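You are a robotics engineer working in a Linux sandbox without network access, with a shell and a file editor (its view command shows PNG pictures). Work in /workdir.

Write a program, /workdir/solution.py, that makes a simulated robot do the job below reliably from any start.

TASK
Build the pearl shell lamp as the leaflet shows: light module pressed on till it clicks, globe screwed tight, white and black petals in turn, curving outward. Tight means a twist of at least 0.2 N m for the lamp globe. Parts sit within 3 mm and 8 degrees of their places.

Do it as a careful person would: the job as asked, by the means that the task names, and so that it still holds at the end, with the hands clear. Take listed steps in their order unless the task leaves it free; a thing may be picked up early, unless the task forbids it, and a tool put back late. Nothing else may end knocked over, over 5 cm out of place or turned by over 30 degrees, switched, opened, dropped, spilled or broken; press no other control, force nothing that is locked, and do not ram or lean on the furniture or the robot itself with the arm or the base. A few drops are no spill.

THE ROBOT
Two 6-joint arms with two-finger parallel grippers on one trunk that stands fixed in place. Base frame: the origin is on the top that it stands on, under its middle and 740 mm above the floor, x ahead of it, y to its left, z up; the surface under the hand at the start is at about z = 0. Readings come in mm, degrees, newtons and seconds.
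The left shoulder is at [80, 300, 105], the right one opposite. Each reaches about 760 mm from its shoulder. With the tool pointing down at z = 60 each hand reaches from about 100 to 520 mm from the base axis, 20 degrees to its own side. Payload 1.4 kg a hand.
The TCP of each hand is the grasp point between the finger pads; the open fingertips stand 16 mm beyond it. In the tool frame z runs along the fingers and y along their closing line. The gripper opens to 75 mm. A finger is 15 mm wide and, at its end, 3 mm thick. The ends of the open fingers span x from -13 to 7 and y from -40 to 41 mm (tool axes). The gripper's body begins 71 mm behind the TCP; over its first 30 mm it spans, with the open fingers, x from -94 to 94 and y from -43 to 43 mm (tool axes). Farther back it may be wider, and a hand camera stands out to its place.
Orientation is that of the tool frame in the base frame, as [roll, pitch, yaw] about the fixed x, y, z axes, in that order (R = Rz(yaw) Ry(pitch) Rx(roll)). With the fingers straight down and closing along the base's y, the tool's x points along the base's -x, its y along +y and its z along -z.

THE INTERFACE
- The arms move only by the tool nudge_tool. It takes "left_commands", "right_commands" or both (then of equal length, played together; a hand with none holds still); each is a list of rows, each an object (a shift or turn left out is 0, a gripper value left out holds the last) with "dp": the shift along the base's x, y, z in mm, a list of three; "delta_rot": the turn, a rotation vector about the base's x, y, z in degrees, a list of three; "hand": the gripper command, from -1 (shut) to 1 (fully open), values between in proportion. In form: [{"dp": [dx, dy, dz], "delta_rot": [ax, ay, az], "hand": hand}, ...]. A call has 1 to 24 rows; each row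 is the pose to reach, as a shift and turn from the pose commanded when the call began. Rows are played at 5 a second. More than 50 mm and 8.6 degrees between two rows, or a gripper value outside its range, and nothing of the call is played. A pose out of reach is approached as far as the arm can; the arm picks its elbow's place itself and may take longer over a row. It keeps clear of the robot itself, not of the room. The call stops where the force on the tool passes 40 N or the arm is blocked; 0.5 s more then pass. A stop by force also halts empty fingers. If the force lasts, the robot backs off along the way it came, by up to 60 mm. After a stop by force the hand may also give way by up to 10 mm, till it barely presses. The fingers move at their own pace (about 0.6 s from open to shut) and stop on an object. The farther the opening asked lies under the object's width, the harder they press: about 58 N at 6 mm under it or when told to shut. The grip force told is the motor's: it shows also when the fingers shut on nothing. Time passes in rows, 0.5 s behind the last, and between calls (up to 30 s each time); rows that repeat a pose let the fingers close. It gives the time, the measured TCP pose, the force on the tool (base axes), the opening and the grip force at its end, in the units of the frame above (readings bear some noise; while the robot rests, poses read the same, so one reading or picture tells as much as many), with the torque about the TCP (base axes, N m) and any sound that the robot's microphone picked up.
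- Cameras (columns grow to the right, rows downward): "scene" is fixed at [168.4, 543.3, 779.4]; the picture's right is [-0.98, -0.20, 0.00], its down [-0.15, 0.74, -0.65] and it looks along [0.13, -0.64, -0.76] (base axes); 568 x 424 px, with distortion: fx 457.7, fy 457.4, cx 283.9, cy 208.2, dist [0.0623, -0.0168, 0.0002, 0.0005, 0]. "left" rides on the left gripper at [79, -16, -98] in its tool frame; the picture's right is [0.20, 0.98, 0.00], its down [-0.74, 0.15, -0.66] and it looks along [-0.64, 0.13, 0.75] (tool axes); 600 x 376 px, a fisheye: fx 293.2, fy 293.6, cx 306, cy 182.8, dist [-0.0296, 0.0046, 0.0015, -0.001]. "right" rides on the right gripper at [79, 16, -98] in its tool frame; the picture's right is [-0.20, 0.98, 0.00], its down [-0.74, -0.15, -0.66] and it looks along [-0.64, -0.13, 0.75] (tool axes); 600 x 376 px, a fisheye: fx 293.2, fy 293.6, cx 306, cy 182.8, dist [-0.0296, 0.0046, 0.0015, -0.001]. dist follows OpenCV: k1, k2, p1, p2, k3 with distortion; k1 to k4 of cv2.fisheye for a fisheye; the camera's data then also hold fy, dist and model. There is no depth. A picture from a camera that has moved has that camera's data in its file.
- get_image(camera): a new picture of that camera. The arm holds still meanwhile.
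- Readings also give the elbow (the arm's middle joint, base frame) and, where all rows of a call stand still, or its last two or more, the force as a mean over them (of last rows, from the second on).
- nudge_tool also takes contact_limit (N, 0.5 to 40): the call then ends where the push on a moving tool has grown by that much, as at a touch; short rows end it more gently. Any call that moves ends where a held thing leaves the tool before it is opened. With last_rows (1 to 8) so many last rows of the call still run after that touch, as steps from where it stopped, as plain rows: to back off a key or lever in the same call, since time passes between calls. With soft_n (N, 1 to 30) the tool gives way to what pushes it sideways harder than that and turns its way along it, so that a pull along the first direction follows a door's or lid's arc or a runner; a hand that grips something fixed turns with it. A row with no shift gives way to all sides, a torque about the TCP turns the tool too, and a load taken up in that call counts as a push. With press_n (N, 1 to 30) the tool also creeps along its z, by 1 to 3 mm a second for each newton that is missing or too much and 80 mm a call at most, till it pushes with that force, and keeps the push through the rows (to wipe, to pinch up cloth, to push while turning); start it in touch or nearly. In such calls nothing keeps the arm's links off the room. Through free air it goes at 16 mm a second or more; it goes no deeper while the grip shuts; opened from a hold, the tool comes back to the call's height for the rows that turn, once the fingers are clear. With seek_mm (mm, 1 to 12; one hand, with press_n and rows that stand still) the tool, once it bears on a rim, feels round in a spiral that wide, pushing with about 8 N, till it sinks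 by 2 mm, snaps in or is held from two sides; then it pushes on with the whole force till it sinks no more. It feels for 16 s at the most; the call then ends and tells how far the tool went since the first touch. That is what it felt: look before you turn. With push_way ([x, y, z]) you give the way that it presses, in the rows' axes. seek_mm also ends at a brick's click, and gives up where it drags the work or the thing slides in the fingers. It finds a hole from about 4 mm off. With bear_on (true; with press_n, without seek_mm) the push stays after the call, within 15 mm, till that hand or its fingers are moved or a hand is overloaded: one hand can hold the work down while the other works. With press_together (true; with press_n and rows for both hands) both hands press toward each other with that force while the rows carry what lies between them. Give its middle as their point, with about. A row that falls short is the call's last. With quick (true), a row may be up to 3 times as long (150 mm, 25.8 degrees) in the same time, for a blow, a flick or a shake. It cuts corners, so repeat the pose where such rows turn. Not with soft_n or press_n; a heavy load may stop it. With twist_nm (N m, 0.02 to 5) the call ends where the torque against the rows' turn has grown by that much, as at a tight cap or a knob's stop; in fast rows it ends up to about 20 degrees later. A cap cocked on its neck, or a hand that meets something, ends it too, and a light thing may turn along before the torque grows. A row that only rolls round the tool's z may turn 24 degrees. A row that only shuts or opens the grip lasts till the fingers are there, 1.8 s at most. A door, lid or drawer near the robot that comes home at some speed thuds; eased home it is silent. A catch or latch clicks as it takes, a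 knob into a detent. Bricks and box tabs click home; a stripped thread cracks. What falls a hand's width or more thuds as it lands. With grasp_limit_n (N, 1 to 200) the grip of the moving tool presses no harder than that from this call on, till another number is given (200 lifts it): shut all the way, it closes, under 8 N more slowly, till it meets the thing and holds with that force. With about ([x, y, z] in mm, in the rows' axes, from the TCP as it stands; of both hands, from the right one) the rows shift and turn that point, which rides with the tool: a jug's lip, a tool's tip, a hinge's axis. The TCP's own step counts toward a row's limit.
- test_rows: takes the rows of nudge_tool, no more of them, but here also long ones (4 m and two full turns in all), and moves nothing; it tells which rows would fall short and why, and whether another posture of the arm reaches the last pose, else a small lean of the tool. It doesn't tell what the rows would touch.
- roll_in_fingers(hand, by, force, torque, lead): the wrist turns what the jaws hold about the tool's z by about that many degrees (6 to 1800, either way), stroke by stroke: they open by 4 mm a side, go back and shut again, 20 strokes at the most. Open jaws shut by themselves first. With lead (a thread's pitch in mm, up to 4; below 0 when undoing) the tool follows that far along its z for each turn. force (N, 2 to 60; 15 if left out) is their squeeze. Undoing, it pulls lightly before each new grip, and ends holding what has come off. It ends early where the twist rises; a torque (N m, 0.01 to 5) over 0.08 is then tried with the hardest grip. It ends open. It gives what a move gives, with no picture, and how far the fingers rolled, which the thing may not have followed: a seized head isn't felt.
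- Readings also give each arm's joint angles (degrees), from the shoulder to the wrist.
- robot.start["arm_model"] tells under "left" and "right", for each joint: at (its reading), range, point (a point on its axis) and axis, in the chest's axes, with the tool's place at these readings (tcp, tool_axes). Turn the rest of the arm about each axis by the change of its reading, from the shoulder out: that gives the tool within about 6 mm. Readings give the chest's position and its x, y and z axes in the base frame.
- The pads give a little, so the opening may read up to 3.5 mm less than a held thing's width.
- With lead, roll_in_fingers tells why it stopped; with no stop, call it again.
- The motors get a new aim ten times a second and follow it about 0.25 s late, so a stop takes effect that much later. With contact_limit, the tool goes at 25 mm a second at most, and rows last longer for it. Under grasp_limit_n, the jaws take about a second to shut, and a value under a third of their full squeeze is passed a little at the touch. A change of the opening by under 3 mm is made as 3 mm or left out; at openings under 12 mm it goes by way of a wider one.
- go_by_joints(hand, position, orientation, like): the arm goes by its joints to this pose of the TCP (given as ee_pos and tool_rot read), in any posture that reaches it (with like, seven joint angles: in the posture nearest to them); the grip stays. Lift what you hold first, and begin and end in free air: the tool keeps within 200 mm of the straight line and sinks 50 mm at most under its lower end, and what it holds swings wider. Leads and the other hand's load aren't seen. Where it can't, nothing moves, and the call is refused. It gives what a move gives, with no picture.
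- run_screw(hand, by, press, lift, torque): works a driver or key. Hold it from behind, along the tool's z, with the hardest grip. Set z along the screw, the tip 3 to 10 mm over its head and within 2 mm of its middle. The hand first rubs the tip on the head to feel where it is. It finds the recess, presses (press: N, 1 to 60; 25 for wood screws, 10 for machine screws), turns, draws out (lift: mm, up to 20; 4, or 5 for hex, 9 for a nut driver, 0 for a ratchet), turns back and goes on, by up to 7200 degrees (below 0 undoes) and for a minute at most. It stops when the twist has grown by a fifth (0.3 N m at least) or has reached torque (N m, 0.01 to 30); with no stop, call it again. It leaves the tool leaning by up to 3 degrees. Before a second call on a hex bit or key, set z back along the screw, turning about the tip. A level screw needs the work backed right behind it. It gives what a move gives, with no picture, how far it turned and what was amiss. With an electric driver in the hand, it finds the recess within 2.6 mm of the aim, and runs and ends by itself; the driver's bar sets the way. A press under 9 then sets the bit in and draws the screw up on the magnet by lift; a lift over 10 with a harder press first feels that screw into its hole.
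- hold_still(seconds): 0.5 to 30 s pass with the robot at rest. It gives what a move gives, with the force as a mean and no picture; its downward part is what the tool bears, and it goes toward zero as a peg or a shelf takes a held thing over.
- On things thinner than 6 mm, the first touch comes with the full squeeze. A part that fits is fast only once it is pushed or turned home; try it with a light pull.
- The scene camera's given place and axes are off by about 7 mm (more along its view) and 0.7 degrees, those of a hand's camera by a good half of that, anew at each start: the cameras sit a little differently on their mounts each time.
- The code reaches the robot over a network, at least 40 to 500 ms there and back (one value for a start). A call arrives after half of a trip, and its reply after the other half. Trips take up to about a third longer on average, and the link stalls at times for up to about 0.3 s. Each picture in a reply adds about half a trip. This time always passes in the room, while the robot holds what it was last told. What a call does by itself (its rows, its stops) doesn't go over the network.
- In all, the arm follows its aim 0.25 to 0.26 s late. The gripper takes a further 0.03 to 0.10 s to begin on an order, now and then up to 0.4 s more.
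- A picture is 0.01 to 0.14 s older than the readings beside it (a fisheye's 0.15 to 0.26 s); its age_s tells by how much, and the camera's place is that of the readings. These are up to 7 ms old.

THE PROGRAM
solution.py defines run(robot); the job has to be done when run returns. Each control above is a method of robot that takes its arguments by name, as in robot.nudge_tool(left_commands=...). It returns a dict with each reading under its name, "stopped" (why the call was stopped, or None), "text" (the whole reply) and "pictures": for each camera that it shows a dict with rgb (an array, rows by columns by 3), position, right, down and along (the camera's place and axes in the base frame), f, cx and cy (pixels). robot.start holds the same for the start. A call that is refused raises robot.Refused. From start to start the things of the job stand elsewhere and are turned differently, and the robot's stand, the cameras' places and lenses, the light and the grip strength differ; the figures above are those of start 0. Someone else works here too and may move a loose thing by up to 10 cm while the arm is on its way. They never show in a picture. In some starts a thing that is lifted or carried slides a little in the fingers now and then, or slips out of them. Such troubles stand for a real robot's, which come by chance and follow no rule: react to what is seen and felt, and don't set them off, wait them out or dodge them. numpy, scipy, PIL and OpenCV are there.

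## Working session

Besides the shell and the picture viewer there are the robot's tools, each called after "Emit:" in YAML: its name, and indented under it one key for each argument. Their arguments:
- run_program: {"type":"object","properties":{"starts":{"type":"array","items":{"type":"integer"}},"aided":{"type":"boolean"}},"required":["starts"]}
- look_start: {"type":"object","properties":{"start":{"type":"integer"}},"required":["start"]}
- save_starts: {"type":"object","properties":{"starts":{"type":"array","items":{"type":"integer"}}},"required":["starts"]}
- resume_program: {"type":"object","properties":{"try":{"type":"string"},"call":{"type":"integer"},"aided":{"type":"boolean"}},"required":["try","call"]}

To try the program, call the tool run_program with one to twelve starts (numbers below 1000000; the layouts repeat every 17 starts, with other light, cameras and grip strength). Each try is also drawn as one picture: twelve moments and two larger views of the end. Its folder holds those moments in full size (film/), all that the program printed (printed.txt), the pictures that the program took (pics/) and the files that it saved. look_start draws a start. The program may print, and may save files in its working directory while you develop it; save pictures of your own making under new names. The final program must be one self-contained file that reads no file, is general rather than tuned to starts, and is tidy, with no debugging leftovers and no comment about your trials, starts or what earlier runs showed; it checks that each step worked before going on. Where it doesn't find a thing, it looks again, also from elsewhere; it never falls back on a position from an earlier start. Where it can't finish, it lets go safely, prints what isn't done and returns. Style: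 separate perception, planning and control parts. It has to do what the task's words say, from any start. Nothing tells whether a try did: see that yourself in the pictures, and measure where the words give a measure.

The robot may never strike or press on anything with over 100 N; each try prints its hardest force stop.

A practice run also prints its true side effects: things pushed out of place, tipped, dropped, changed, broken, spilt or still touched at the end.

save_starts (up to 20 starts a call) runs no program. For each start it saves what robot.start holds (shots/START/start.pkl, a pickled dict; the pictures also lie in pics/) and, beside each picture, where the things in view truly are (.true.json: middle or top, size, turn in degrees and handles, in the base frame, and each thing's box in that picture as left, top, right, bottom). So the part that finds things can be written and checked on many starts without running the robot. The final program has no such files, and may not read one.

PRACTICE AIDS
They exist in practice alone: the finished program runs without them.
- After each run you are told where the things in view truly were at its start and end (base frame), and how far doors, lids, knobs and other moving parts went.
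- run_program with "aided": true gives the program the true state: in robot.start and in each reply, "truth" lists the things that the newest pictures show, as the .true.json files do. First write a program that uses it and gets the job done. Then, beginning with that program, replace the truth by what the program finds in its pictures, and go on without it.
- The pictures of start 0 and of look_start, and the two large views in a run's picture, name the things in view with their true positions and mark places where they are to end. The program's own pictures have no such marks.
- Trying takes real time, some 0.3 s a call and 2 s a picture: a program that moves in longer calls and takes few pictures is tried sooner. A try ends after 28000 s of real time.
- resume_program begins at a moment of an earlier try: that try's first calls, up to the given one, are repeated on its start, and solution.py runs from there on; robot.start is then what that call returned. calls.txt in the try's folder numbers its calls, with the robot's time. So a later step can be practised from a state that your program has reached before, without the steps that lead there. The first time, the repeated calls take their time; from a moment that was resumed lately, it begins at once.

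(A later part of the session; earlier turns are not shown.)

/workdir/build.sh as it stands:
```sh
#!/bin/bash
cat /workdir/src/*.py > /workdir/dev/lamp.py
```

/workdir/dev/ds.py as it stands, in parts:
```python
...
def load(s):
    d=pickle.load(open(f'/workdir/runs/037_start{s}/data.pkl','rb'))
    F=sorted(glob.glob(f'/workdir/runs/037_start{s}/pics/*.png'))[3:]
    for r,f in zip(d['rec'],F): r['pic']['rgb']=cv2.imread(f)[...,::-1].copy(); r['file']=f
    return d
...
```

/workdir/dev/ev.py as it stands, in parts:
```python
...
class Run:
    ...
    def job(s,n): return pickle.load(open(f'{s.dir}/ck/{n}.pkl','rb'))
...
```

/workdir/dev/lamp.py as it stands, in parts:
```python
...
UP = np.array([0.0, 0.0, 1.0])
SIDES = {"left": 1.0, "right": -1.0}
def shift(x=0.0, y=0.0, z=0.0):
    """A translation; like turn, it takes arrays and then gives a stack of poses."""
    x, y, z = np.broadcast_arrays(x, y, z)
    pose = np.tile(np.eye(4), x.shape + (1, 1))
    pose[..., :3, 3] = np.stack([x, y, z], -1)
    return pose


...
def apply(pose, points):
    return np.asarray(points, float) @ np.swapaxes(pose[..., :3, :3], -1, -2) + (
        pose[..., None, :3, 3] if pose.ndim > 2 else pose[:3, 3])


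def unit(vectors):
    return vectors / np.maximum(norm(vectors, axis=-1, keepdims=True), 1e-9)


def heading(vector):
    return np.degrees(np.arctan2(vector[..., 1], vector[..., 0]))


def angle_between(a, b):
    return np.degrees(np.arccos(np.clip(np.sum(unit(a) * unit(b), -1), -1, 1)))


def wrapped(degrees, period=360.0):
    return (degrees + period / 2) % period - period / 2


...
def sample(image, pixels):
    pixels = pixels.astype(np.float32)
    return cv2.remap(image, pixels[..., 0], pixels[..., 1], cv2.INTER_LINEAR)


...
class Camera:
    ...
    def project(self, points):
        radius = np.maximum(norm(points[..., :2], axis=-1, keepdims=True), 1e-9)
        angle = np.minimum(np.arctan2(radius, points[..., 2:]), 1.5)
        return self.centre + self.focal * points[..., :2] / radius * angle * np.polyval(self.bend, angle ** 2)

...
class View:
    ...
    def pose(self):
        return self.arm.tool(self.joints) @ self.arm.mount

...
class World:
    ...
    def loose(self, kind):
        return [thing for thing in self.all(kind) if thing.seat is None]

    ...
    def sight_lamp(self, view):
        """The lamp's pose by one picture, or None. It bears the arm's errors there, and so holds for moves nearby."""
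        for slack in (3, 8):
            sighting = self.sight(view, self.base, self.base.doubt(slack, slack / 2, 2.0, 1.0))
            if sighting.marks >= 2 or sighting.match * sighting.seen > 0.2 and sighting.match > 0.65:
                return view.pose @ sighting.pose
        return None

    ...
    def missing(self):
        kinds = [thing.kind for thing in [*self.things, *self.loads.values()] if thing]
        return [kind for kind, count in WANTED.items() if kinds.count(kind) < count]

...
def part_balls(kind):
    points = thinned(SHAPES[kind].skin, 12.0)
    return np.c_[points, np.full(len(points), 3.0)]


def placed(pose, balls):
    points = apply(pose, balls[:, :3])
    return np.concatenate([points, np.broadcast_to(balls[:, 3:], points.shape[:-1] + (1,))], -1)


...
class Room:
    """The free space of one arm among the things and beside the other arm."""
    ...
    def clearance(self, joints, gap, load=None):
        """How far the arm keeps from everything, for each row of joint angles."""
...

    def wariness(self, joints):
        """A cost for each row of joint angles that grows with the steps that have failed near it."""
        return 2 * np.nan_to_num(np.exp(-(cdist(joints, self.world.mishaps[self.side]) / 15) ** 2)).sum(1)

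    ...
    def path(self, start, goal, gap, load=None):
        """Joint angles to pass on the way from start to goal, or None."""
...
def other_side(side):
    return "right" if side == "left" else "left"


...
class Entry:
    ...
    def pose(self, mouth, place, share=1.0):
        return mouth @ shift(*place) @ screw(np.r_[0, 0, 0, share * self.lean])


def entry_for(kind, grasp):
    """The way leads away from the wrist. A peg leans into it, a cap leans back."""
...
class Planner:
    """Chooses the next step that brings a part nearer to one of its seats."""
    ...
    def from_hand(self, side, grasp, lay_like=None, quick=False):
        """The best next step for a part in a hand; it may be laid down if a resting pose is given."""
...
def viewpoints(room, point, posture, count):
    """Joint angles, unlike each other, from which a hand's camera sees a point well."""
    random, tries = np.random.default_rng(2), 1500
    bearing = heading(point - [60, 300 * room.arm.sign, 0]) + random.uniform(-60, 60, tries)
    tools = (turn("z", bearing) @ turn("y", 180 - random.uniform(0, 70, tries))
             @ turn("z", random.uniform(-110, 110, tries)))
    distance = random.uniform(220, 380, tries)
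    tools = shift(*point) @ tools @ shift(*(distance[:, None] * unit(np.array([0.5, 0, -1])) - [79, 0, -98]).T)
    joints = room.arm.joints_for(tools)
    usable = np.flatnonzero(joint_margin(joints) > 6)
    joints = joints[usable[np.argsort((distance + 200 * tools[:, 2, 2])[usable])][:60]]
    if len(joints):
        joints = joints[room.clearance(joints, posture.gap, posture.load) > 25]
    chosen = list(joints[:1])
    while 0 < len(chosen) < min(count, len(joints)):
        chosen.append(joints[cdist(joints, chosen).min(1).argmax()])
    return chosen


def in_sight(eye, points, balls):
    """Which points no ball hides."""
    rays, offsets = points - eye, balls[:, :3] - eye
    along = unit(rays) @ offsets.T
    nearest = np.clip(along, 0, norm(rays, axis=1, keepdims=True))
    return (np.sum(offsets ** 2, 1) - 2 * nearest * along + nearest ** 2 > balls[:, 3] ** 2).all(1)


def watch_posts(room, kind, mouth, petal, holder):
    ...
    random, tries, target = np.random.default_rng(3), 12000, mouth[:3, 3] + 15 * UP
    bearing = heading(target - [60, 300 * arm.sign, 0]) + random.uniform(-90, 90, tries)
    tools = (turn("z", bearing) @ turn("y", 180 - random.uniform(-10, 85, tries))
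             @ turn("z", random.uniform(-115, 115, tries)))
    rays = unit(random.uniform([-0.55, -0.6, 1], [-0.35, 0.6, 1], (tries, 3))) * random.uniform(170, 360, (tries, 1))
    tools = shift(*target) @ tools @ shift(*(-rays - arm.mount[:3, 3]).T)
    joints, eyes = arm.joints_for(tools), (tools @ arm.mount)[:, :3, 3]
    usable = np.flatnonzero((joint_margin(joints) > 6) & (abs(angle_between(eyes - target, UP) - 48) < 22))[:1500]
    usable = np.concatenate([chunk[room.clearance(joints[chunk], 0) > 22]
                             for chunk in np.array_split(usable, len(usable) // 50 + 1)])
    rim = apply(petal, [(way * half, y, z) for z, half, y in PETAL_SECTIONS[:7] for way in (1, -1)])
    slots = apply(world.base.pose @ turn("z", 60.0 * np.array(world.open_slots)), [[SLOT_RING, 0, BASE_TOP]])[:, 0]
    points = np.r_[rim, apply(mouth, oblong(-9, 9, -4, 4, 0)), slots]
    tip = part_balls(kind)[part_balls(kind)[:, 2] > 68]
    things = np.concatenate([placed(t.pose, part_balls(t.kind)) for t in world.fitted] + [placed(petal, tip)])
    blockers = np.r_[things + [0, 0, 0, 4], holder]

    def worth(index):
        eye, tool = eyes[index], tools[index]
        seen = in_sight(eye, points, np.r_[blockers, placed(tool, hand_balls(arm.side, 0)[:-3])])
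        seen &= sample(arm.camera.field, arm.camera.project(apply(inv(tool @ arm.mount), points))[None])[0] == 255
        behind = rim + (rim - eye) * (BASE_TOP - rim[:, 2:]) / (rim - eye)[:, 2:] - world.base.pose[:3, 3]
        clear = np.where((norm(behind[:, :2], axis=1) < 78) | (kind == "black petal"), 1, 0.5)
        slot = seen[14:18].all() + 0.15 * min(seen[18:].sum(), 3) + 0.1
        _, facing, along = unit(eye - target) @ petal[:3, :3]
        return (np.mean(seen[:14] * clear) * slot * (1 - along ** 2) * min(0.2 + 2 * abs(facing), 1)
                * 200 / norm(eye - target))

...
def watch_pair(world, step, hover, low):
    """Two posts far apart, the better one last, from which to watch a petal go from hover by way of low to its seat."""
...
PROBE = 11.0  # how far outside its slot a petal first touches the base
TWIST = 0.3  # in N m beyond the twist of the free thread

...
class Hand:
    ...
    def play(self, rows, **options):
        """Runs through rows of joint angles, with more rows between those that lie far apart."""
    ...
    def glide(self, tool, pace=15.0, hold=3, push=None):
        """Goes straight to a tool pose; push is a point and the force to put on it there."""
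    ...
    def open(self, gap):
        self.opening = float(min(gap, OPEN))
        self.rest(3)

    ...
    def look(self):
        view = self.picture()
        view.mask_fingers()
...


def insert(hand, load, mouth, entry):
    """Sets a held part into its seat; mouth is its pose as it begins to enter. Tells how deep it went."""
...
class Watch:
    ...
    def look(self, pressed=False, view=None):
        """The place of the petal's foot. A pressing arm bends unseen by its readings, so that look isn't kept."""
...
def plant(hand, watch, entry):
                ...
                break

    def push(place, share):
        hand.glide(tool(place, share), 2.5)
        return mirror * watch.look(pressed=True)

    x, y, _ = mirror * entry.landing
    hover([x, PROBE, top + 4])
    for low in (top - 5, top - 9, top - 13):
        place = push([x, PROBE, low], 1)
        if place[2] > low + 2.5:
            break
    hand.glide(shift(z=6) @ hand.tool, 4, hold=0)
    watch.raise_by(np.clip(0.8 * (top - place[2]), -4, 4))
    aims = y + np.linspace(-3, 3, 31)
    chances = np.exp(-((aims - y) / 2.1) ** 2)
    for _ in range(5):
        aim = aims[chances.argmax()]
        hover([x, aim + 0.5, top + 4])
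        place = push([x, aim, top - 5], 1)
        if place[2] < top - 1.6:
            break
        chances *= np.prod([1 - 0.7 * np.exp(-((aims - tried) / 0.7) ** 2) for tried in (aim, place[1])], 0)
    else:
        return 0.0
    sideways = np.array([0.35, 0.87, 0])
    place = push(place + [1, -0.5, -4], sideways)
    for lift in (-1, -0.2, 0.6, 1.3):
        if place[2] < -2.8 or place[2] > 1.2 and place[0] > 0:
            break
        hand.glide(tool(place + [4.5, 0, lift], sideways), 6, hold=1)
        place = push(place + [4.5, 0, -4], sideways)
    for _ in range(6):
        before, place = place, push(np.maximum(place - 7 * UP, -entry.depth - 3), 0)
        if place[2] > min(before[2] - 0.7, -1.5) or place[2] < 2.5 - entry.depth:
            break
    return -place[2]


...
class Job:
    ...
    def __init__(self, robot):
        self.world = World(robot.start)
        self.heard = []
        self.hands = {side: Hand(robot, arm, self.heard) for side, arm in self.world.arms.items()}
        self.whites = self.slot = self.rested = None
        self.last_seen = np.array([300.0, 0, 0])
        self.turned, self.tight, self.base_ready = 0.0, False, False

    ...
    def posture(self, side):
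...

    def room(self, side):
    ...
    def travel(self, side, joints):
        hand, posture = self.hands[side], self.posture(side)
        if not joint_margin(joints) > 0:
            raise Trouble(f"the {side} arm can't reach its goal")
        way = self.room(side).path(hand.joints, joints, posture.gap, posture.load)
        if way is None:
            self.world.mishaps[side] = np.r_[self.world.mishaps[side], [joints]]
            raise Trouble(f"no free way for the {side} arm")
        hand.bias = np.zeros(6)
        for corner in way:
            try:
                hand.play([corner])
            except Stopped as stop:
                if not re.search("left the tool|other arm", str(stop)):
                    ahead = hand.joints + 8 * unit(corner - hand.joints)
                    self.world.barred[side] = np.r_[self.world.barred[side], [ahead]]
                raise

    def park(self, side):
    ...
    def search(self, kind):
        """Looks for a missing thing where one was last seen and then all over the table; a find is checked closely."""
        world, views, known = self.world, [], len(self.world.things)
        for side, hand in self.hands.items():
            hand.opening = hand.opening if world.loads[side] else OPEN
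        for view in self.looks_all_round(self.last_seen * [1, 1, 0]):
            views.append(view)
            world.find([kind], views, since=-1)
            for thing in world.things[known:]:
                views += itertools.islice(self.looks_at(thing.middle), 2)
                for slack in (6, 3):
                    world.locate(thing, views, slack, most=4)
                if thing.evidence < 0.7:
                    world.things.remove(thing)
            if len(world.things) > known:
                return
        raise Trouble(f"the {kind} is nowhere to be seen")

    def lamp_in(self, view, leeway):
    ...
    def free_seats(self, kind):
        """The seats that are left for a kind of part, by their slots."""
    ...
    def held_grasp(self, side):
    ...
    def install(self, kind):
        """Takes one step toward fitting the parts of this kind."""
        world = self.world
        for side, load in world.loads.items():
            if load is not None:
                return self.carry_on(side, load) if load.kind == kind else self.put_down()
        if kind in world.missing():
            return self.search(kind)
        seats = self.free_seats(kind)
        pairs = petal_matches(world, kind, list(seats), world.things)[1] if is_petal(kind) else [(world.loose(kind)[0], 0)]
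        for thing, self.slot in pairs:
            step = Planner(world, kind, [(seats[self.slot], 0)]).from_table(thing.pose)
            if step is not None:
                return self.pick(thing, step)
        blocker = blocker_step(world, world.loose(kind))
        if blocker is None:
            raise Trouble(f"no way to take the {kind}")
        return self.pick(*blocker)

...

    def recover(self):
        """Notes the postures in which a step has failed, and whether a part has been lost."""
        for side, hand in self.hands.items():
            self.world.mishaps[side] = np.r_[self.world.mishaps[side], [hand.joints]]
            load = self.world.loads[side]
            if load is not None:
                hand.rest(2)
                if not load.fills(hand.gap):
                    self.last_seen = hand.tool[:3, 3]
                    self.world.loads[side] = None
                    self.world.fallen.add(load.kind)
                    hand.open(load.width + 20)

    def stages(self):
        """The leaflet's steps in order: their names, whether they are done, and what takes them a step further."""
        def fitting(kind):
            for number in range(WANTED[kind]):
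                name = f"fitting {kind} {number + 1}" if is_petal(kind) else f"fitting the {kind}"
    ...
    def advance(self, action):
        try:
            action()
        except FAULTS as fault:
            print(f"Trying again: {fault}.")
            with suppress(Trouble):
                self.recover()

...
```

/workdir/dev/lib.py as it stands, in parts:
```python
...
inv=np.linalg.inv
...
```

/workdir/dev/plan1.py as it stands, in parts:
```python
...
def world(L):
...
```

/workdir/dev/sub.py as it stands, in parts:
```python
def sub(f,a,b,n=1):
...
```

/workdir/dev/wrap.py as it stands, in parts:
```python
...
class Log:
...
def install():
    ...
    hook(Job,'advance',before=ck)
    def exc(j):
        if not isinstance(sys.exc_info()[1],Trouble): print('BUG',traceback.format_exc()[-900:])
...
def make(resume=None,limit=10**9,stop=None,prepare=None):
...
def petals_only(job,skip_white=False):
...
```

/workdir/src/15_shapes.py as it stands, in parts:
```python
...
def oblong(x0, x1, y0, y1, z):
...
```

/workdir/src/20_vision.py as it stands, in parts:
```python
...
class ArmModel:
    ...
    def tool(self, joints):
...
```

```bash
cd /workdir; python3 dev/pl.py 052 2>&1 | cut -c1-300 | head -70
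```

```text
155 277 l dn25 134/39/296 -123/24/256 | 1.7,11.0,2.5F10 1.6,1.3,1.2F12 3.5,0.4,-0.8F4 3.9,-0.8,-0.5F12 3.6,-1.1,-1.2F12 3.3,-1.4,-1.0F9 3.2,-1.4,-1.1F14 1.8,-1.2,-1.5F14 1.7,-2.6,0.1F16 => -0.1
155 277 l dn25 134/39/296 -123/24/256 | 1.9,11.1,2.0F10 3.9,0.5,1.7F11 3.3,1.8,2.0F12 3.5,0.4,1.3F10 4.1,-0.6,-0.4F7 5.0,-1.6,-0.3F11 4.5,-2.0,-0.6F12 4.6,-2.1,-0.4F10 4.1,-2.1,-0.2F11 1.4,-1.6,-1.2F12 1.6,-3.4,0.5F17 => -0.5
155 365 l dn25 -135/23/245 -110/25/333 | 1.0,10.2,2.7F14 3.0,0.8,-0.2F2 4.0,0.4,-0.3F5 2.0,0.2,-0.9F10 0.4,0.4,-3.4F5 0.6,1.0,-11.2F-2 -0.3,-0.1,-12.2F9 => 12.2
155 546 r dn24 115/24/262 124/32/183 | -0.4,11.1,2.2F15 -1.9,1.0,-0.4F6 -3.0,-0.3,0.4F12 -1.7,-0.1,-0.2F5 1.6,0.1,-2.1F3 1.6,0.1,-2.9F4 2.0,-0.4,-10.1F-3 1.9,-1.4,-10.8F17 => 10.8
155 ok 2 bad 2
159 266 r dn28 -74/34/243 -45/25/223 | -2.9,10.5,1.9F6 -0.7,0.1,1.0F7 -2.5,2.3,0.6F9 -2.3,1.4,-1.6F6 -1.5,1.4,-1.6F9 -1.6,1.0,-1.9F9 -1.7,0.9,-2.0F9 0.1,1.0,-2.7F6 0.6,0.7,-1.7F19 => 1.7
159 266 r dn28 -74/34/243 -45/25/223 | -4.1,12.5,0.9F12 -4.0,2.2,1.7F10 -3.2,-0.7,2.2F10 -3.7,1.1,2.2F8 -4.2,-0.4,2.1F10 -2.7,5.8,1.8F8 => 0.0
159 343 r dn29 -125/24/244 -54/35/275 | -3.7,11.0,2.0F9 -2.1,1.3,-1.0F7 -2.2,0.7,-1.3F9 -1.3,0.8,-1.2F11 0.3,1.8,-3.7F3 -0.3,0.9,-11.1F2 0.3,0.5,-13.2F11 => 13.2
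159 417 l dn36 126/25/284 67/44/319 | -4.6,10.2,2.5F13 -3.2,1.1,-0.7F10 -2.9,0.7,-0.9F8 -1.9,0.4,-1.8F10 -1.8,0.5,-1.7F11 -1.2,0.5,-2.1F12 -1.1,1.4,-5.7F6 0.5,0.7,-11.9F1 => 11.9
159 491 r dn61 132/25/190 66/34/256 | 4.3,9.9,2.5F7 4.2,1.4,2.5F6 3.6,0.8,0.2F5 2.2,1.1,-4.1F-4 3.1,-0.1,-13.2F1 => 13.2
159 557 l dn24 83/30/225 20/26/203 | -2.0,10.4,2.2F12 -3.0,0.1,1.9F11 -1.6,1.3,2.6F11 -2.7,-0.5,-0.0F2 -1.8,0.1,-4.6F1 -1.1,-0.9,-10.3F-0 -0.4,-2.5,-11.8F12 => 11.8
159 634 l dn49 -135/27/314 131/38/287 | -5.6,12.1,4.0F12 -5.1,1.3,1.6F5 -2.9,1.6,1.3F8 -2.2,2.4,1.0F8 -3.6,-1.5,3.2F9 -4.6,-1.0,4.2F9 => 0.0
159 634 l dn49 -135/27/314 131/38/287 | -4.0,9.6,3.3F13 -5.7,1.5,2.9F10 -3.9,2.3,1.3F5 -5.0,-0.4,3.7F8 -4.0,-0.9,3.0F8 -3.5,2.8,0.7F8 -3.4,2.2,0.8F6 0.4,2.5,-2.1F2 -0.5,1.7,-3.5F5 1.8,3.6,-11.2F0 0.8,2.3,-11.0F6 => 11.0
159 768 r dn49 141/38/308 -125/42/253 | 3.5,10.4,5.5F12 2.3,1.1,1.5F5 3.4,-0.2,4.1F10 2.9,1.8,1.2F8 3.6,-0.3,3.6F10 3.5,1.5,2.2F9 => 0.0
159 768 r dn49 141/38/308 -125/42/253 | 2.9,9.8,3.8F11 3.5,2.5,3.2F10 3.3,0.4,3.2F6 2.8,1.9,1.1F6 3.0,-0.0,3.4F8 2.4,-1.4,3.8F10 => 0.0
159 840 r dn48 137/41/313 -131/45/274 | 1.5,10.5,4.6F7 3.5,2.4,3.8F13 3.1,0.1,0.5F8 2.4,-0.3,0.8F6 0.0,0.6,-2.0F6 0.3,0.4,-2.2F12 0.3,0.5,-2.6F10 -0.2,0.9,-3.2F9 -0.7,1.1,-11.2F2 0.4,-0.3,-11.2F14 => 11.2
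159 ok 6 bad 5
161 255 r dn77 -131/46/314 -119/28/308 | 2.3,10.9,1.3F2 2.2,0.7,-0.1F-1 -2.0,1.9,-1.7F2 -5.7,2.3,-2.2F6 -8.7,3.2,-3.4F6 -9.2,2.6,-8.1F2 -10.0,2.5,-8.9F6 -11.5,2.5,-8.2F6 => 8.2
161 255 r dn77 -131/46/314 -119/28/308 | 4.1,12.7,0.3F4 2.7,0.8,-0.6F3 -1.5,1.6,-2.2F4 -6.1,2.2,-4.3F4 -8.2,1.4,-6.8F2 -9.5,1.5,-7.7F7 -11.0,1.2,-7.6F6 => 7.6
161 319 r dn78 -135/23/287 -127/33/290 | 1.5,12.1,1.4F3 3.1,1.3,-0.8F3 -0.7,1.4,-3.1F1 0.2,0.1,-9.9F3 -2.1,1.0,-11.1F7 -3.1,1.1,-11.8F6 => 11.8
161 410 l dn50 -126/24/307 -86/28/230 | -3.7,9.0,2.9F10 -3.1,2.2,-0.1F6 -3.3,1.9,-3.7F-3 -3.5,2.2,-8.0F2 -3.3,2.4,-11.6F3 => 11.6
161 481 r dn77 32/30/205 -11/42/180 | -2.7,4.9,2.3F3 -2.5,4.1,1.2F4 -5.2,0.7,-0.7F4 -2.3,0.9,-0.7F-0 2.6,-1.0,2.1F3 0.4,-0.8,1.2F2 => -1.2
161 481 r dn77 32/30/205 -11/42/180 | -2.2,11.1,3.5F3 -2.8,0.7,0.2F3 -0.6,0.9,-2.8F-3 -0.1,0.1,-2.6F6 -0.5,-0.5,-2.9F4 -0.0,1.5,-3.2F1 => 3.2
161 546 r dn85 31/32/201 -13/43/198 | -3.1,4.3,2.6F3 -2.8,4.0,0.7F2 0.6,6.2,1.9F2 -0.4,9.1,0.8F4 => -0.8
161 546 r dn85 31/32/201 -13/43/198 | -2.5,12.3,0.7F3 -3.2,1.4,-1.2F2 -1.1,3.0,-3.4F-1 -0.6,3.0,-6.7F3 -0.4,3.3,-9.9F3 -0.2,3.0,-12.0F4 => 12.0
161 630 l dn25 46/26/221 -19/29/201 | -1.2,11.1,4.2F16 -2.1,1.3,3.6F14 -2.1,0.1,3.6F11 -1.9,2.1,3.8F15 -3.1,-1.0,3.6F14 -1.6,2.6,4.3F18 => 0.0
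161 630 l dn25 46/26/221 -19/29/201 | -3.8,10.4,4.4F18 -1.6,1.4,2.9F13 -2.6,-0.6,2.4F15 -2.8,2.6,2.7F15 -2.6,-1.4,2.6F15 -3.3,0.5,2.9F13 => 0.0
161 700 l dn26 61/45/279 15/30/224 | -2.7,9.2,2.9F16 -3.9,-0.7,2.2F11 -2.8,-0.2,2.9F12 -3.2,1.1,3.3F13 -3.3,-1.8,1.2F8 -2.8,-0.7,1.4F11 => 0.0
161 700 l dn26 61/45/279 15/30/224 | -3.9,9.8,3.4F18 -2.5,1.2,2.8F15 -2.2,-0.4,2.3F13 -1.8,3.0,2.9F16 -2.7,-1.2,2.3F11 -1.9,1.9,3.0F15 => 0.0
161 773 l dn26 -38/24/241 20/26/227 | -2.2,9.4,2.7F16 -2.5,0.3,-0.6F7 -2.2,-0.0,-0.9F9 -1.8,-1.1,-1.4F10 -1.4,-1.4,-1.3F14 -1.3,-1.2,-1.2F13 0.1,-0.4,-4.4F5 0.1,1.0,-11.7F-2 => 11.7
161 849 l dn29 137/32/291 124/48/260 | -5.0,11.9,1.2F6 -3.9,1.6,1.7F12 -4.5,1.2,1.8F10 -4.5,1.9,0.8F10 -5.5,1.2,1.9F9 -1.6,1.0,-0.0F4 2.0,0.6,0.3F4 2.1,0.7,-1.1F7 2.3,0.7,-0.9F7 1.5,0.8,-0.4F11 => 0.4
161 849 l dn29 137/32/291 124/48/260 | -4.0,10.7,0.1F9 -4.1,0.7,0.6F9 -4.1,0.2,1.0F8 -1.1,-0.0,-0.3F8 0.8,0.3,-2.8F9 0.5,0.1,-3.0F12 0.3,-0.5,0.5F15 => -0.5
161 924 l dn29 132/51/259 136/33/291 | -4.0,10.8,3.9F14 -1.6,0.3,0.2F7 -1.7,-0.5,-0.4F8 -0.9,-0.4,-1.2F9 0.6,0.2,-3.2F6 1.5,1.1,-11.5F1 0.9,-0.4,-13.9F8 => 13.9
161 993 r dn76 131/34/211 -133/38/275 | 0.9,11.0,2.2F4 2.7,0.0,1.2F2 1.5,1.9,3.6F6 2.8,0.2,1.5F4 1.9,1.4,0.2F-0 0.1,1.1,-1.4F-1 0.8,-0.2,-1.0F4 -0.1,0.1,-1.2F7 -0.3,0.1,-1.1F2 -0.6,0.1,-1.7F6 -1.4,0.3,-1.7F3 => 1.7
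161 993 r dn76 131/34/211 -133/38/275 | 1.9,12.1,3.1F6 2.4,0.8,-0.3F2 -1.1,1.8,-2.8F-2 -2.1,1.0,-2.3F6 -0.2,0.5,-1.4F5 -2.7,1.3,-3.0F3 -3.5,2.3,-3.0F1 => 3.0
161 1121 r dn77 -132/43/276 132/35/212 | 2.4,9.9,2.4F6 1.7,0.2,3.0F6 1.6,1.0,3.1F-2 2.3,-0.5,1.0F4 2.1,1.9,1.7F1 1.5,-1.2,1.1F3 => 0.0
161 1121 r dn77 -132/43/276 132/35/212 | 2.1,10.4,2.2F3 1.3,0.1,2.3F3 2.5,0.8,-0.3F3 2.3,1.1,-1.8F-1 -0.8,-0.9,-2.6F4 -1.5,-1.9,-2.1F2 -2.6,-2.6,-0.8F2 -4.3,-3.5,2.6F3 -0.2,-0.7,-2.3F0 1.0,0.6,-3.2F1 1.3,0.9,-3.2F-1 => 3.2
161 1212 r dn81 -133/43/274 134/32/273 | 1.7,13.0,1.1F5 0.7,1.3,3.2F3 2.2,0.4,2.3F3 1.4,1.3,1.7F3 1.2,-0.9,0.5F2 0.8,-0.1,-2.0F0 -1.7,-1.7,-1.1F3 -3.0,-2.9,-0.2F4 -3.5,-3.1,-0.1F5 -3.9,-3.5,0.1F2 -4.4,-3.7,2.6F4 => -2.6
161 1212 r dn81 -133/43/274 134/32/273 | 3.0,9.6,4.1F1 4.4,1.5,0.9F2 4.9,1.7,-1.5F1 1.1,1.7,-2.8F0 -1.7,4.1,4.0F5 => -4.0
161 ok 5 bad 17
165 272 r dn24 -76/37/189 -40/37/247 | 3.7,12.0,1.4F13 3.0,2.6,0.9F11 2.0,1.9,-3.1F2 1.2,1.0,-9.6F4 0.5,0.5,-14.8F4 => 14.8
165 333 l dn37 89/40/289 123/25/298 | -3.3,11.3,-1.1F5 -2.7,11.7,-1.4F9 -2.5,2.3,2.2F9 -2.5,0.6,-1.2F4 -1.6,1.3,-5.7F4 -0.5,-0.2,-10.9F5 -0.4,-0.2,-11.2F16 => 11.2
165 402 r dn36 125/24/311 -111/24/245 | 7.2,11.5,2.1F9 4.1,1.0,0.4F5 2.5,1.3,-0.3F0 -1.6,1.8,-0.5F2 -0.5,1.2,-1.3F6 -0.8,1.3,-1.5F6 -0.7,1.4,-1.4F6 -0.3,0.8,-2.3F5 -1.0,1.0,-3.7F1 -1.9,1.6,-5.7F3 -0.6,0.6,-5.6F4 => 5.6
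165 402 r dn36 125/24/311 -111/24/245 | 3.1,11.7,3.7F11 5.1,1.7,1.6F8 3.5,-0.1,2.6F11 1.6,2.4,0.8F8 0.3,2.7,0.1F1 -4.5,3.1,-1.7F7 -4.5,2.7,-2.2F10 -4.8,2.7,-2.0F9 -4.8,2.8,-2.1F10 -5.2,2.2,-1.6F8 => 1.6
165 490 r dn36 125/24/310 -129/31/276 | 3.4,11.3,2.5F6 5.2,-0.3,1.0F8 4.0,1.8,2.2F0 2.6,-1.2,-0.9F2 1.3,-1.6,-2.5F-0 0.9,-1.7,-2.7F8 1.1,-2.0,-2.7F6 1.2,-1.8,-3.0F8 -0.6,-0.9,-12.7F1 => 12.7
165 573 l dn25 75/29/212 45/36/210 | -2.7,13.3,1.0F7 -2.8,2.0,1.3F11 -3.7,-0.1,-0.1F6 -3.5,-0.0,-0.5F7 0.0,-1.5,-1.3F10 1.0,-2.4,-2.4F12 2.3,-1.7,-5.7F3 1.5,-0.7,-13.1F0 => 13.1
165 664 r dn26 -79/34/299 | -2.6,11.7,2.7F11 -1.8,3.8,2.7F10 -2.8,-0.2,-0.8F3 -1.7,-0.5,-0.4F8 -0.2,-1.1,-2.3F5 0.2,-0.7,-2.4F1 0.1,-1.0,-2.3F5 0.1,-1.1,-2.2F11 -0.6,-0.4,-11.9F-3 => 11.9
165 742 l dn49 -85/30/285 -129/28/199 | -1.7,11.2,3.8F10 -2.7,2.0,-2.0F4 -3.0,1.4,-4.8F-2 -3.8,2.4,-14.3F0 => 14.3
165 ok 6 bad 2
166 ok 0 bad 0
167 ok 0 bad 0
168 283 r dn24 -129/26/195 -67/42/206 | 1.6,10.9,2.0F13 2.2,0.3,2.1F10 3.0,1.8,-1.2F5 2.4,1.6,-3.9F2 0.9,1.3,-8.8F2 -0.5,1.0,-14.1F2 => 14.1
168 352 r dn50 125/25/188 67/32/292 | 4.3,10.9,3.1F14 3.2,0.5,0.3F2 2.9,1.4,-4.4F-3 3.1,0.7,-11.8F1 => 11.8
168 418 l dn25 92/27/256 130/23/323 | 3.9,10.9,2.3F10 5.2,1.5,1.3F12 2.9,-0.5,1.9F13 3.7,3.0,-0.1F6 3.8,2.9,-4.6F2 3.8,2.7,-12.2F2 => 12.2
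168 486 l dn25 129/42/260 49/28/201 | -1.3,11.7,2.8F15 -1.0,1.2,2.4F11 -2.0,-0.6,0.1F8 -1.8,-1.3,-0.5F9 -0.6,-2.5,-1.4F9 -0.0,-3.0,-1.5F11 0.1,-2.9,-1.7F8 1.6,-2.3,-3.4F9 0.7,-1.5,-11.3F-1 2.1,-2.1,-13.9F8 => 13.9
168 569 l dn49 -132/29/255 129/39/286 | -5.0,10.9,2.9F11 -3.7,0.7,0.7F9 -3.1,0.2,1.7F9 -1.7,0.3,-2.8F3 -1.8,0.1,-3.7F9 -0.9,0.7,-11.6F1 => 11.6
168 673 r dn27 -108/59/256 -135/36/286 | 2.5,9.2,3.2F11 3.6,1.6,1.6F12 3.4,0.9,0.8F7 3.6,0.6,0.5F9 2.8,0.7,0.3F11 -0.9,0.8,-3.7F2 -2.4,1.8,-12.7F1 => 12.7
168 ok 6 bad 0
169 256 r dn38 -128/29/249 -69/25/253 | -3.0,11.5,2.8F12 -3.3,1.5,1.7F12 -3.1,0.8,1.4F14 -3.6,3.5,2.4F13 -2.8,0.1,-1.1F9 -3.6,-1.0,-0.4F12 -1.6,-0.7,-0.2F8 0.0,0.1,-0.7F3 0.4,0.4,-3.0F2 0.3,-0.6,-9.3F1 0.8,-0.8,-13.0F6 => 13.0
169 344 r dn37 127/24/287 71/24/296 | 2.4,10.8,3.1F4 3.9,1.8,2.1F10 3.2,0.2,0.0F4 3.2,-0.0,0.1F4 2.0,0.1,-3.0F5 0.9,0.8,-10.2F1 0.3,0.1,-12.2F10 => 12.2
169 541 l dn28 -133/33/297 120/27/315 | -2.2,12.6,3.3F20 -1.6,1.4,-0.2F9 -0.3,1.5,-3.4F2 -0.8,0.4,-9.6F2 0.7,1.6,-12.2F12 => 12.2
169 605 l dn37 -86/27/328 -135/29/292 | -3.8,9.3,3.8F20 -3.9,0.9,0.3F8 -3.7,1.2,0.2F8 -2.6,0.3,0.4F10 -1.3,1.1,-3.1F4 -1.5,1.7,-10.1F2 -0.6,0.6,-12.4F10 => 12.4
169 ok 4 bad 0
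```

```bash
cd /workdir; cat dev/sub.py; cat > /tmp/e1.py <<'EOF'
import sys; sys.path.insert(0,'/workdir/dev')
from sub import *
sub(40,'''    def push(place, share):
        hand.glide(tool(place, share), 2.5)
        return mirror * watch.look(pressed=True)
''','''    def push(place, share):
        goal = tool(place, share)
        hand.glide(goal, 2.5, push=((goal @ watch.held.pose)[:3, 3], -PLANTING_FORCE * UP))
        return mirror * watch.look(pressed=True)
''')
sub(40,'''    for low in (top - 5, top - 9, top - 13):
        place = push([x, PROBE, low], 1)
        if place[2] > low + 2.5:
            break
''','''    for low in (top - 3, top - 7, top - 11):
        place = push([x, PROBE, low], 1)
        if place[2] > low + 0.5:
            break
''')
sub(40,'''place = push([x, aim, top - 5], 1)''','''place = push([x, aim, top - 3], 1)''')
sub(40,'''place = push(place + [1, -0.5, -4], sideways)''','''place = push(place + [1, -0.5, -2], sideways)''')
sub(40,'''        if place[2] < -2.8 or place[2] > 1.2 and place[0] > 0:
            break
        hand.glide(tool(place + [4.5, 0, lift], sideways), 6, hold=1)
        place = push(place + [4.5, 0, -4], sideways)
    for _ in range(6):
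        before, place = place, push(np.maximum(place - 7 * UP, -entry.depth - 3), 0)
''','''        if place[2] < -2.8 or place[0] > 3 or place[2] > 1.2 and place[0] > 0:
            break
        hop = place + [np.clip(4 - place[0], 2.5, 4.5), 0, 0]
        hand.glide(tool(hop + lift * UP, sideways), 6, hold=1)
        place = push(hop - 2 * UP, sideways)
    for _ in range(6):
        before, place = place, push(np.maximum(place * [0.6, 0.6, 1] - 5 * UP, -entry.depth - 1), 0)
''')
sub(40,'''TWIST = 0.3 ''','''PLANTING_FORCE = 3.0  # in N
TWIST = 0.3 ''')
sub(25,'''sighting.match * sighting.seen > 0.2 and sighting.match > 0.65''','''sighting.match > 0.65 and sighting.seen + 0.2 * sighting.marks > 0.28''')
sub(35,'''    joints = joints[usable[np.argsort((distance + 200 * tools[:, 2, 2])[usable])][:60]]
    if len(joints):
        joints = joints[room.clearance(joints, posture.gap, posture.load) > 25]
''','''    joints = joints[usable[np.argsort((distance + 200 * tools[:, 2, 2])[usable])]]
    joints = joints[room.free(joints, 25, posture.gap, posture.load)][:60]
''')
sub(35,'''    usable = np.concatenate([chunk[room.clearance(joints[chunk], 0) > 22]
                             for chunk in np.array_split(usable, len(usable) // 50 + 1)])
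''','''    usable = usable[room.free(joints[usable], 22, 0)]
''')
sub(30,'''    def wariness(self, joints):''','''    def free(self, joints, least, gap, load=None):
        """Which of many rows of joint angles leave this much clearance."""
        chunks = [self.clearance(joints[first:first + 50], gap, load) for first in range(0, len(joints), 50)]
        return np.concatenate([[], *chunks]) > least

    def wariness(self, joints):''')
sub(50,'''        for corner in way:
            try:
                hand.play([corner])
            except Stopped as stop:
                if not re.search("left the tool|other arm", str(stop)):
                    ahead = hand.joints + 8 * unit(corner - hand.joints)
                    self.world.barred[side] = np.r_[self.world.barred[side], [ahead]]
                raise
''','''        for start, corner in zip([hand.joints, *way], way):
            try:
                hand.play([corner])
            except Stopped as stop:
                if "other arm" in str(stop):
                    self.world.mishaps[side] = np.r_[self.world.mishaps[side], [joints]]
                    with suppress(Stopped):
                        hand.play([start])
                elif "left the tool" not in str(stop):
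                    ahead = hand.joints + 8 * unit(corner - hand.joints)
                    self.world.barred[side] = np.r_[self.world.barred[side], [ahead]]
                raise
''')
sub(50,'''    def recover(self):
        """Notes the postures in which a step has failed, and whether a part has been lost."""
''','''    def recover(self):
        """Notes the postures in which a step has failed and whether a part has been lost, and parks the arms."""
''')
sub(50,'''                    hand.open(load.width + 20)

    def stages''','''                    hand.open(load.width + 20)
        for side in 2 * sorted(SIDES, key=lambda side: self.world.loads[side] is not None):
            with suppress(Trouble):
                self.park(side)

    def stages''')
sub(50,'''        if kind in world.missing():
            return self.search(kind)
''','''        if kind in world.missing() and (kind not in self.sought or not world.loose(kind)):
            return self.search(kind)
''')
sub(50,'''            if len(world.things) > known:
                return
        raise''','''            if len(world.things) > known:
                return
        self.sought.add(kind)
        raise''')
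sub(50,'''        self.heard = []
''','''        self.heard, self.sought = [], set()
''')
EOF
python3 /tmp/e1.py && ./build.sh && python3 -c "
import sys; sys.path.insert(0,'dev'); import lamp"; grep -n "def sight\b" -A70 src/20_vision.py | head -120
```

```text
def sub(f,a,b,n=1):
    import glob
    f=glob.glob(f'/workdir/src/{f}*')[0] if isinstance(f,int) else f
    s=open(f).read(); assert s.count(a)>=1,(f,a); assert n!=1 or s.count(a)==1,(f,a,s.count(a)); open(f,'w').write(s.replace(a,b))
def cut(f,a,b,new):
    """replace from start of a up to (not including) b"""
    import glob
    f=glob.glob(f'/workdir/src/{f}*')[0] if isinstance(f,int) else f
    s=open(f).read(); assert s.count(a)==1,(f,a,s.count(a)); i=s.index(a); j=s.index(b,i+1) if b else len(s); open(f,'w').write(s[:i]+new+s[j:])
340:def sight(view, shape, expected, doubt, others=(), wobble=(0.4, 0.12)):
341-    """Fits a shape near its expected pose in the camera's frame; doubt is that pose's covariance."""
342-    sighting = Sighting(view.arm, view.joints, expected)
343-    focal, eye = view.camera.focal[0], inv(expected)
344-    moves = np.c_[np.tile(np.eye(3), (2, 1)), np.cross(shape.points[[0, -1], None], np.eye(3)).reshape(6, 3) / 57.3]
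345-    spread = np.sqrt(np.max(np.sum(moves @ doubt * moves, 1)))
346-    reach = np.clip(1.5 * spread * focal / norm(shape.middle - eye[:3, 3]), 3, 16)
347-    prior = inv(doubt)
348-    for reach in [r for r in reach * 0.65 ** np.arange(5) if r > 2.8] + [2.5, 2.5]:
349-        pose = sighting.pose
350-        terms = outline_terms(view, shape, pose, reach, others)
351-        if terms is None:
352-            return Sighting(view.arm, view.joints, expected)
353-        points, ways, misses, clarity, share, sighting.seen = terms
354-        sighting.match = np.average((clarity > 0.3) & (abs(misses) < 1.5), weights=share + 1e-6)
355-        weights, swell = clarity * share / 0.7 ** 2, np.ones(len(points))
356-        if shape in MARK_TERMS:
357-            more = MARK_TERMS[shape](view, pose, reach + 1.5)
358-            more = [values[unhidden(more[0], pose, others)] for values in more]
359-            points, ways, misses = (np.concatenate(pair) for pair in zip((points, ways, misses), more))
360-            sighting.marks = len(np.unique(more[0], axis=0))
361-            weights = np.r_[weights / (1 + min(sighting.marks, 5)), np.full(len(more[0]), 25.0)]
362-            swell = np.r_[swell, 0 * more[2]]
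363-        scale = focal / norm(apply(pose, points), axis=1)[:, None]
364-        slopes = np.c_[ways * scale, np.cross(points, ways) * scale * np.pi / 180, swell]
365-        pull = np.r_[prior @ unscrew(inv(pose) @ expected), 0]
366-        stiffness = block_diag(prior, 1 / 0.45 ** 2)
367-        step = np.zeros(7)
368-        for width in (reach, reach / 2, reach / 3):
369-            weighted = slopes.T * weights / (1 + ((misses - slopes @ step) / width) ** 2) ** 2
370-            step = np.linalg.solve(weighted @ slopes + stiffness, weighted @ misses + pull)
371-        sighting.pose = pose @ screw(step[:6])
372-    information, slope = weighted @ slopes, weighted @ (misses - slopes[:, :6] @ step[:6])
373-    share = information[:6, 6] / (information[6, 6] + stiffness[6, 6])
374-    information, slope = information[:6, :6] - np.outer(share, information[6, :6]), slope[:6] - share * slope[6]
375-    blur = inv(np.eye(6) + information @ covariance(np.repeat(wobble, 3), eye))
376-    values, axes = np.linalg.eigh((blur @ information + (blur @ information).T) / 2)
377-    roots = np.sqrt(np.maximum(values, 1e-6))
378-    sighting.weights, sighting.offset = (axes * roots).T, axes.T @ blur @ slope / roots * (values > 1e-6)
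379-    return sighting
```

```bash
cd /workdir; cat > /tmp/e2.py <<'EOF'
import sys; sys.path.insert(0,'/workdir/dev')
from sub import *
sub(50,'''    def recover(self):
        """Notes the postures in which a step has failed and whether a part has been lost, and parks the arms."""
''','''    def recover(self, fault):
        """Notes the postures in which a step has failed and whether a part has been lost, and untangles the arms."""
''')
sub(50,'''        for side in 2 * sorted(SIDES, key=lambda side: self.world.loads[side] is not None):
            with suppress(Trouble):
                self.park(side)
''','''        if "other arm" in str(fault):
            for side in 2 * sorted(SIDES, key=lambda side: self.world.loads[side] is not None):
                with suppress(Trouble):
                    self.park(side)
''')
sub(50,'''self.recover()''','''self.recover(fault)''')
sub('/workdir/dev/wrap.py','def exc(j):','def exc(j,f):')
sub(35,'''    tip = part_balls(kind)[part_balls(kind)[:, 2] > 68]
    things = np.concatenate([placed(t.pose, part_balls(t.kind)) for t in world.fitted] + [placed(petal, tip)])
    blockers = np.r_[things + [0, 0, 0, 4], holder]
''','''    blade, tip = (placed(petal, part_balls(kind)[part_balls(kind)[:, 2] > z]) + [0, 0, 0, 4] for z in (10, 68))
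    things = np.concatenate([placed(t.pose, part_balls(t.kind)) for t in world.fitted])
    blockers = np.r_[things + [0, 0, 0, 4], tip, holder]
''')
sub(35,'''        seen &= sample(arm.camera.field, arm.camera.project(apply(inv(tool @ arm.mount), points))[None])[0] == 255
''','''        seen &= sample(arm.camera.field, arm.camera.project(apply(inv(tool @ arm.mount), points))[None])[0] == 255
        seen[14:] &= in_sight(eye, points[14:], blade)
''')
sub(35,'''apply(mouth, oblong(-9, 9, -4, 4, 0)), slots]''','''apply(mouth, oblong(-9, 9, -3, 3, 0)), slots]''')
EOF
python3 /tmp/e2.py && ./build.sh && cat > solution.py <<'EOF'
import sys,os; sys.path.insert(0,'/workdir/dev'); import wrap
n=int(os.getcwd().split('start')[-1]); run=wrap.make(limit=420,prepare=lambda j:wrap.petals_only(j,n%2))
EOF
cd dev; export OMP_NUM_THREADS=1 OPENBLAS_NUM_THREADS=1; cat fol.py | head -30; grep -n "class Run" -A25 ev.py; grep -n FITP ../runs/052_start161/out.txt | head -20; ls ../runs/052_start161/ck
```

```text
from dots import *
def tilef(R,n,k=4,size=330,raw=False):
    e=[e for e in R.ev if e['n']==n and e.get('follow')][-1]; v=R.view(n); S=SHAPES[e['after'].kind]; T=inv(e['camera'])@e['after'].pose
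    t=outline_terms(v,S,T,2.5,e['others']); im=cv2.resize(np.clip(v.rgb*1.25,0,255).astype(np.uint8),None,fx=k,fy=k,interpolation=cv2.INTER_CUBIC)
    if t and not raw:
      for p,m,c in zip(v.camera.project(apply(T,t[0])),t[2],t[3]):
        cv2.circle(im,tuple(np.round((p+.5)*k-.5).astype(int)),1,(0,255,0) if c>.3 and abs(m)<1.5 else (255,0,0) if c<=.3 else (0,80,255),-1)
      for p in v.camera.project(apply(inv(e['M']@e['camera']),oblong(-8,8,-2.5,2.5,0))): cv2.circle(im,tuple(np.round((p+.5)*k-.5).astype(int)),1,(255,255,0),-1)
    c=v.camera.project(apply(T,[0,0,28]))*k; x=int(np.clip(c[0]-size/2,0,im.shape[1]-size)); y=int(np.clip(c[1]-size/2,0,im.shape[0]-size))
    im=np.ascontiguousarray(im[y:y+size,x:x+size][::-1,::-1]); cv2.putText(im,str(n),(4,16),0,.55,(255,255,0),2); return im
if __name__=='__main__':
    ims=[]; k=float(sys.argv[1])
    for a in sys.argv[2:]:
        run,ns=a.split(':'); R=Run(run); ims+=[tilef(R,int(n.rstrip('r')),k,raw=n[-1]=='r') for n in ns.split(',')]
    if os.path.exists('/workdir/view/a.png'): os.remove('/workdir/view/a.png')
    lib.sheet(ims,4)
4:class Run:
5-    def __init__(s,run):
6-        s.dir=glob.glob(f'/workdir/runs/{run}*')[0]; d=pickle.load(open(s.dir+'/log.pkl','rb')); s.log={n:(a,k,r) for n,a,k,r in d['log']}; s.ev=d['ev']; s.arms=d['arms']
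7-    def view(s,n,gap=None):
8-        a,k,r=s.log[n]; h=k['camera']; p={**r['pic'],'rgb':cv2.imread(f'{s.dir}/v/{n}.png')[...,::-1].copy()}
9-        m=n
10-        while gap is None: m-=1; gap=s.log[m][2].get(h+'_finger_gap')
11-        v=View(s.arms[h],p,gap); v.raw=p['rgb']; v.mask_fingers(); v.even_light(); v.truth=r.get('truth'); return v
12-    def job(s,n): return pickle.load(open(f'{s.dir}/ck/{n}.pkl','rb'))
13-def over(v,items,k=3,size=(400,400),at=None,mask=False):
14-    im=cv2.resize(v.raw,None,fx=k,fy=k,interpolation=cv2.INTER_CUBIC)
15-    if mask: im[cv2.resize(v.free,None,fx=k,fy=k,interpolation=0)==0]//=2
16-    for shape,T,col in items:
17-        for u in v.camera.project(apply(T,shape.outline(inv(T)[:3,3])[0])): cv2.circle(im,tuple(np.round((u+.5)*k-.5).astype(int)),1,col,-1)
18-    c=(v.camera.project(apply(items[0][1],items[0][0].middle)) if at is None else np.array(at))*k
19-    x=int(np.clip(c[0]-size[0]/2,0,im.shape[1]-size[0])); y=int(np.clip(c[1]-size[1]/2,0,im.shape[0]-size[1]))
20-    return np.ascontiguousarray(im[y:y+size[1],x:x+size[0]][::-1,::-1])
21-def tile(R,n,k=2,size=(400,400)):
22-    v=R.view(n); it=[]
23-    for e in R.ev:
24-        if e['n']!=n: continue
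25-        if e['k']=='load': S=SHAPES[e['after'].kind]; it+=[(S,inv(e['camera'])@e['after'].pose,(255,0,0)),(S,inv(e['camera'])@e['before'].pose,(0,255,0))]
26-        else: it+=[(SHAPES[e['kind']],e['after'],(255,0,255))]
27-    im=over(v,it,k,size) if it else cv2.resize(v.raw[::-1,::-1],size); cv2.putText(im,str(n),(4,16),0,.55,(255,255,0),2); return im
28-if __name__=='__main__':
29-    k=float(sys.argv[1]); ims=[]
67:[255 538s] FITP right cost 9.1 [405.1 191.4 26. ] az -76 down 77.1
99:[319 632s] FITP right cost 10.3 [405.1 191.4 26. ] az -76 down 78.6
134:[410 803s] FITP left cost 2.5 [433.1 291.5 26. ] az 44 down 50.1
161:[481 928s] FITP right cost 3.1 [332.5 265.8 26. ] az 164 down 77.2
193:[546 1019s] FITP right cost 5.0 [332.5 265.8 26. ] az 164 down 85.5
230:[630 1161s] FITP left cost 1.6 [347.3 207.7 26. ] az -136 down 25.2
266:[700 1255s] FITP left cost 3.4 [347.3 207.7 26. ] az -136 down 26.8
302:[773 1353s] FITP left cost 5.5 [347.3 207.7 26. ] az -136 down 26.5
331:[849 1480s] FITP left cost 1.9 [375.4 307.7 26. ] az 104 down 29.1
366:[924 1583s] FITP left cost 3.6 [375.4 307.7 26. ] az 104 down 29.
395:[993 1697s] FITP right cost 12.3 [448. 233.4 26. ] az -16 down 76.6
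446:[1121 1898s] FITP right cost 6.7 [448. 233.4 26. ] az -16 down 77.2
489:[1212 2021s] FITP right cost 17.1 [448. 233.4 26. ] az -16 down 81.6
0.pkl
101.pkl
1076.pkl
1087.pkl
110.pkl
1105.pkl
1121.pkl
1212.pkl
122.pkl
1292.pkl
1311.pkl
139.pkl
160.pkl
228.pkl
238.pkl
255.pkl
319.pkl
359.pkl
372.pkl
380.pkl
392.pkl
410.pkl
42.pkl
444.pkl
451.pkl
461.pkl
481.pkl
52.pkl
546.pkl
601.pkl
614.pkl
630.pkl
70.pkl
700.pkl
773.pkl
80.pkl
818.pkl
832.pkl
849.pkl
924.pkl
963.pkl
976.pkl
993.pkl
```

```bash
cd /workdir/dev; export OMP_NUM_THREADS=1 OPENBLAS_NUM_THREADS=1; cat > wp.py <<'EOF'
from ev import *
import time
for run,ns in (('052_start161',(255,410,481,630,849,993)),('052_start159',(266,634,768))):
  R=Run(run)
  for n in ns:
    j=R.job(n); W=j.world; side=[s for s,l in W.loads.items() if l][0]; load=W.loads[side]
    seats=[(seat,LAY_COST/2*(slot!=j.slot)) for slot,seat in j.free_seats(load.kind).items()]
    step=Planner(W,load.kind,seats).from_hand(side,j.held_grasp(side),j.rested)
    entry=entry_for(load.kind,step.grasp); mouth=step.pose@shift(z=14)
    hover,low=entry.pose(mouth,entry.landing+STANDOFF*UP,.5),entry.pose(mouth,entry.landing+10*UP)
    t=time.time(); P=watch_pair(W,step,hover,low); arm=W.arms[other_side(side)]; o=[]
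    for q in P:
        d=(inv(mouth)@arm.tool(q)@arm.mount)[:3,3]; o.append('%.0f/%.0f/%.0f'%(wrapped(heading(d)-90),90-angle_between(d,UP),norm(d)))
    print(run[-3:],n,o,'%.1fs'%(time.time()-t))
R=Run('052_start169'); j=R.job(648); W=j.world
for s in SIDES: print(len(viewpoints(Room(W,s,W.things),np.array([120,0,0.]),j.posture(s),3)))
EOF
python3 wp.py
```

```text
161 255 ['-132/46/285', '-119/28/305'] 1.1s
161 410 ['-127/23/306', '-89/26/223'] 0.6s
161 481 ['31/30/203', '-12/42/180'] 1.0s
161 630 ['45/26/221', '-20/29/192'] 1.0s
161 849 ['133/30/293', '127/45/266'] 0.7s
161 993 ['132/32/216', '-133/37/272'] 1.0s
159 266 ['-74/35/243', '-44/27/221'] 1.1s
159 634 ['-135/30/263', '132/34/278'] 1.2s
159 768 ['135/35/306', '-128/39/253'] 1.1sTraceback (most recent call last):
  File "/workdir/dev/wp.py", line 15, in <module>
    R=Run('052_start169'); j=R.job(648); W=j.world
                             ~~~~~^^^^^
  File "/workdir/dev/ev.py", line 12, in job
    def job(s,n): return pickle.load(open(f'{s.dir}/ck/{n}.pkl','rb'))
                                     ~~~~^^^^^^^^^^^^^^^^^^^^^^^^^^^^
FileNotFoundError: [Errno 2] No such file or directory: '/workdir/runs/052_start169/ck/648.pkl'
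```

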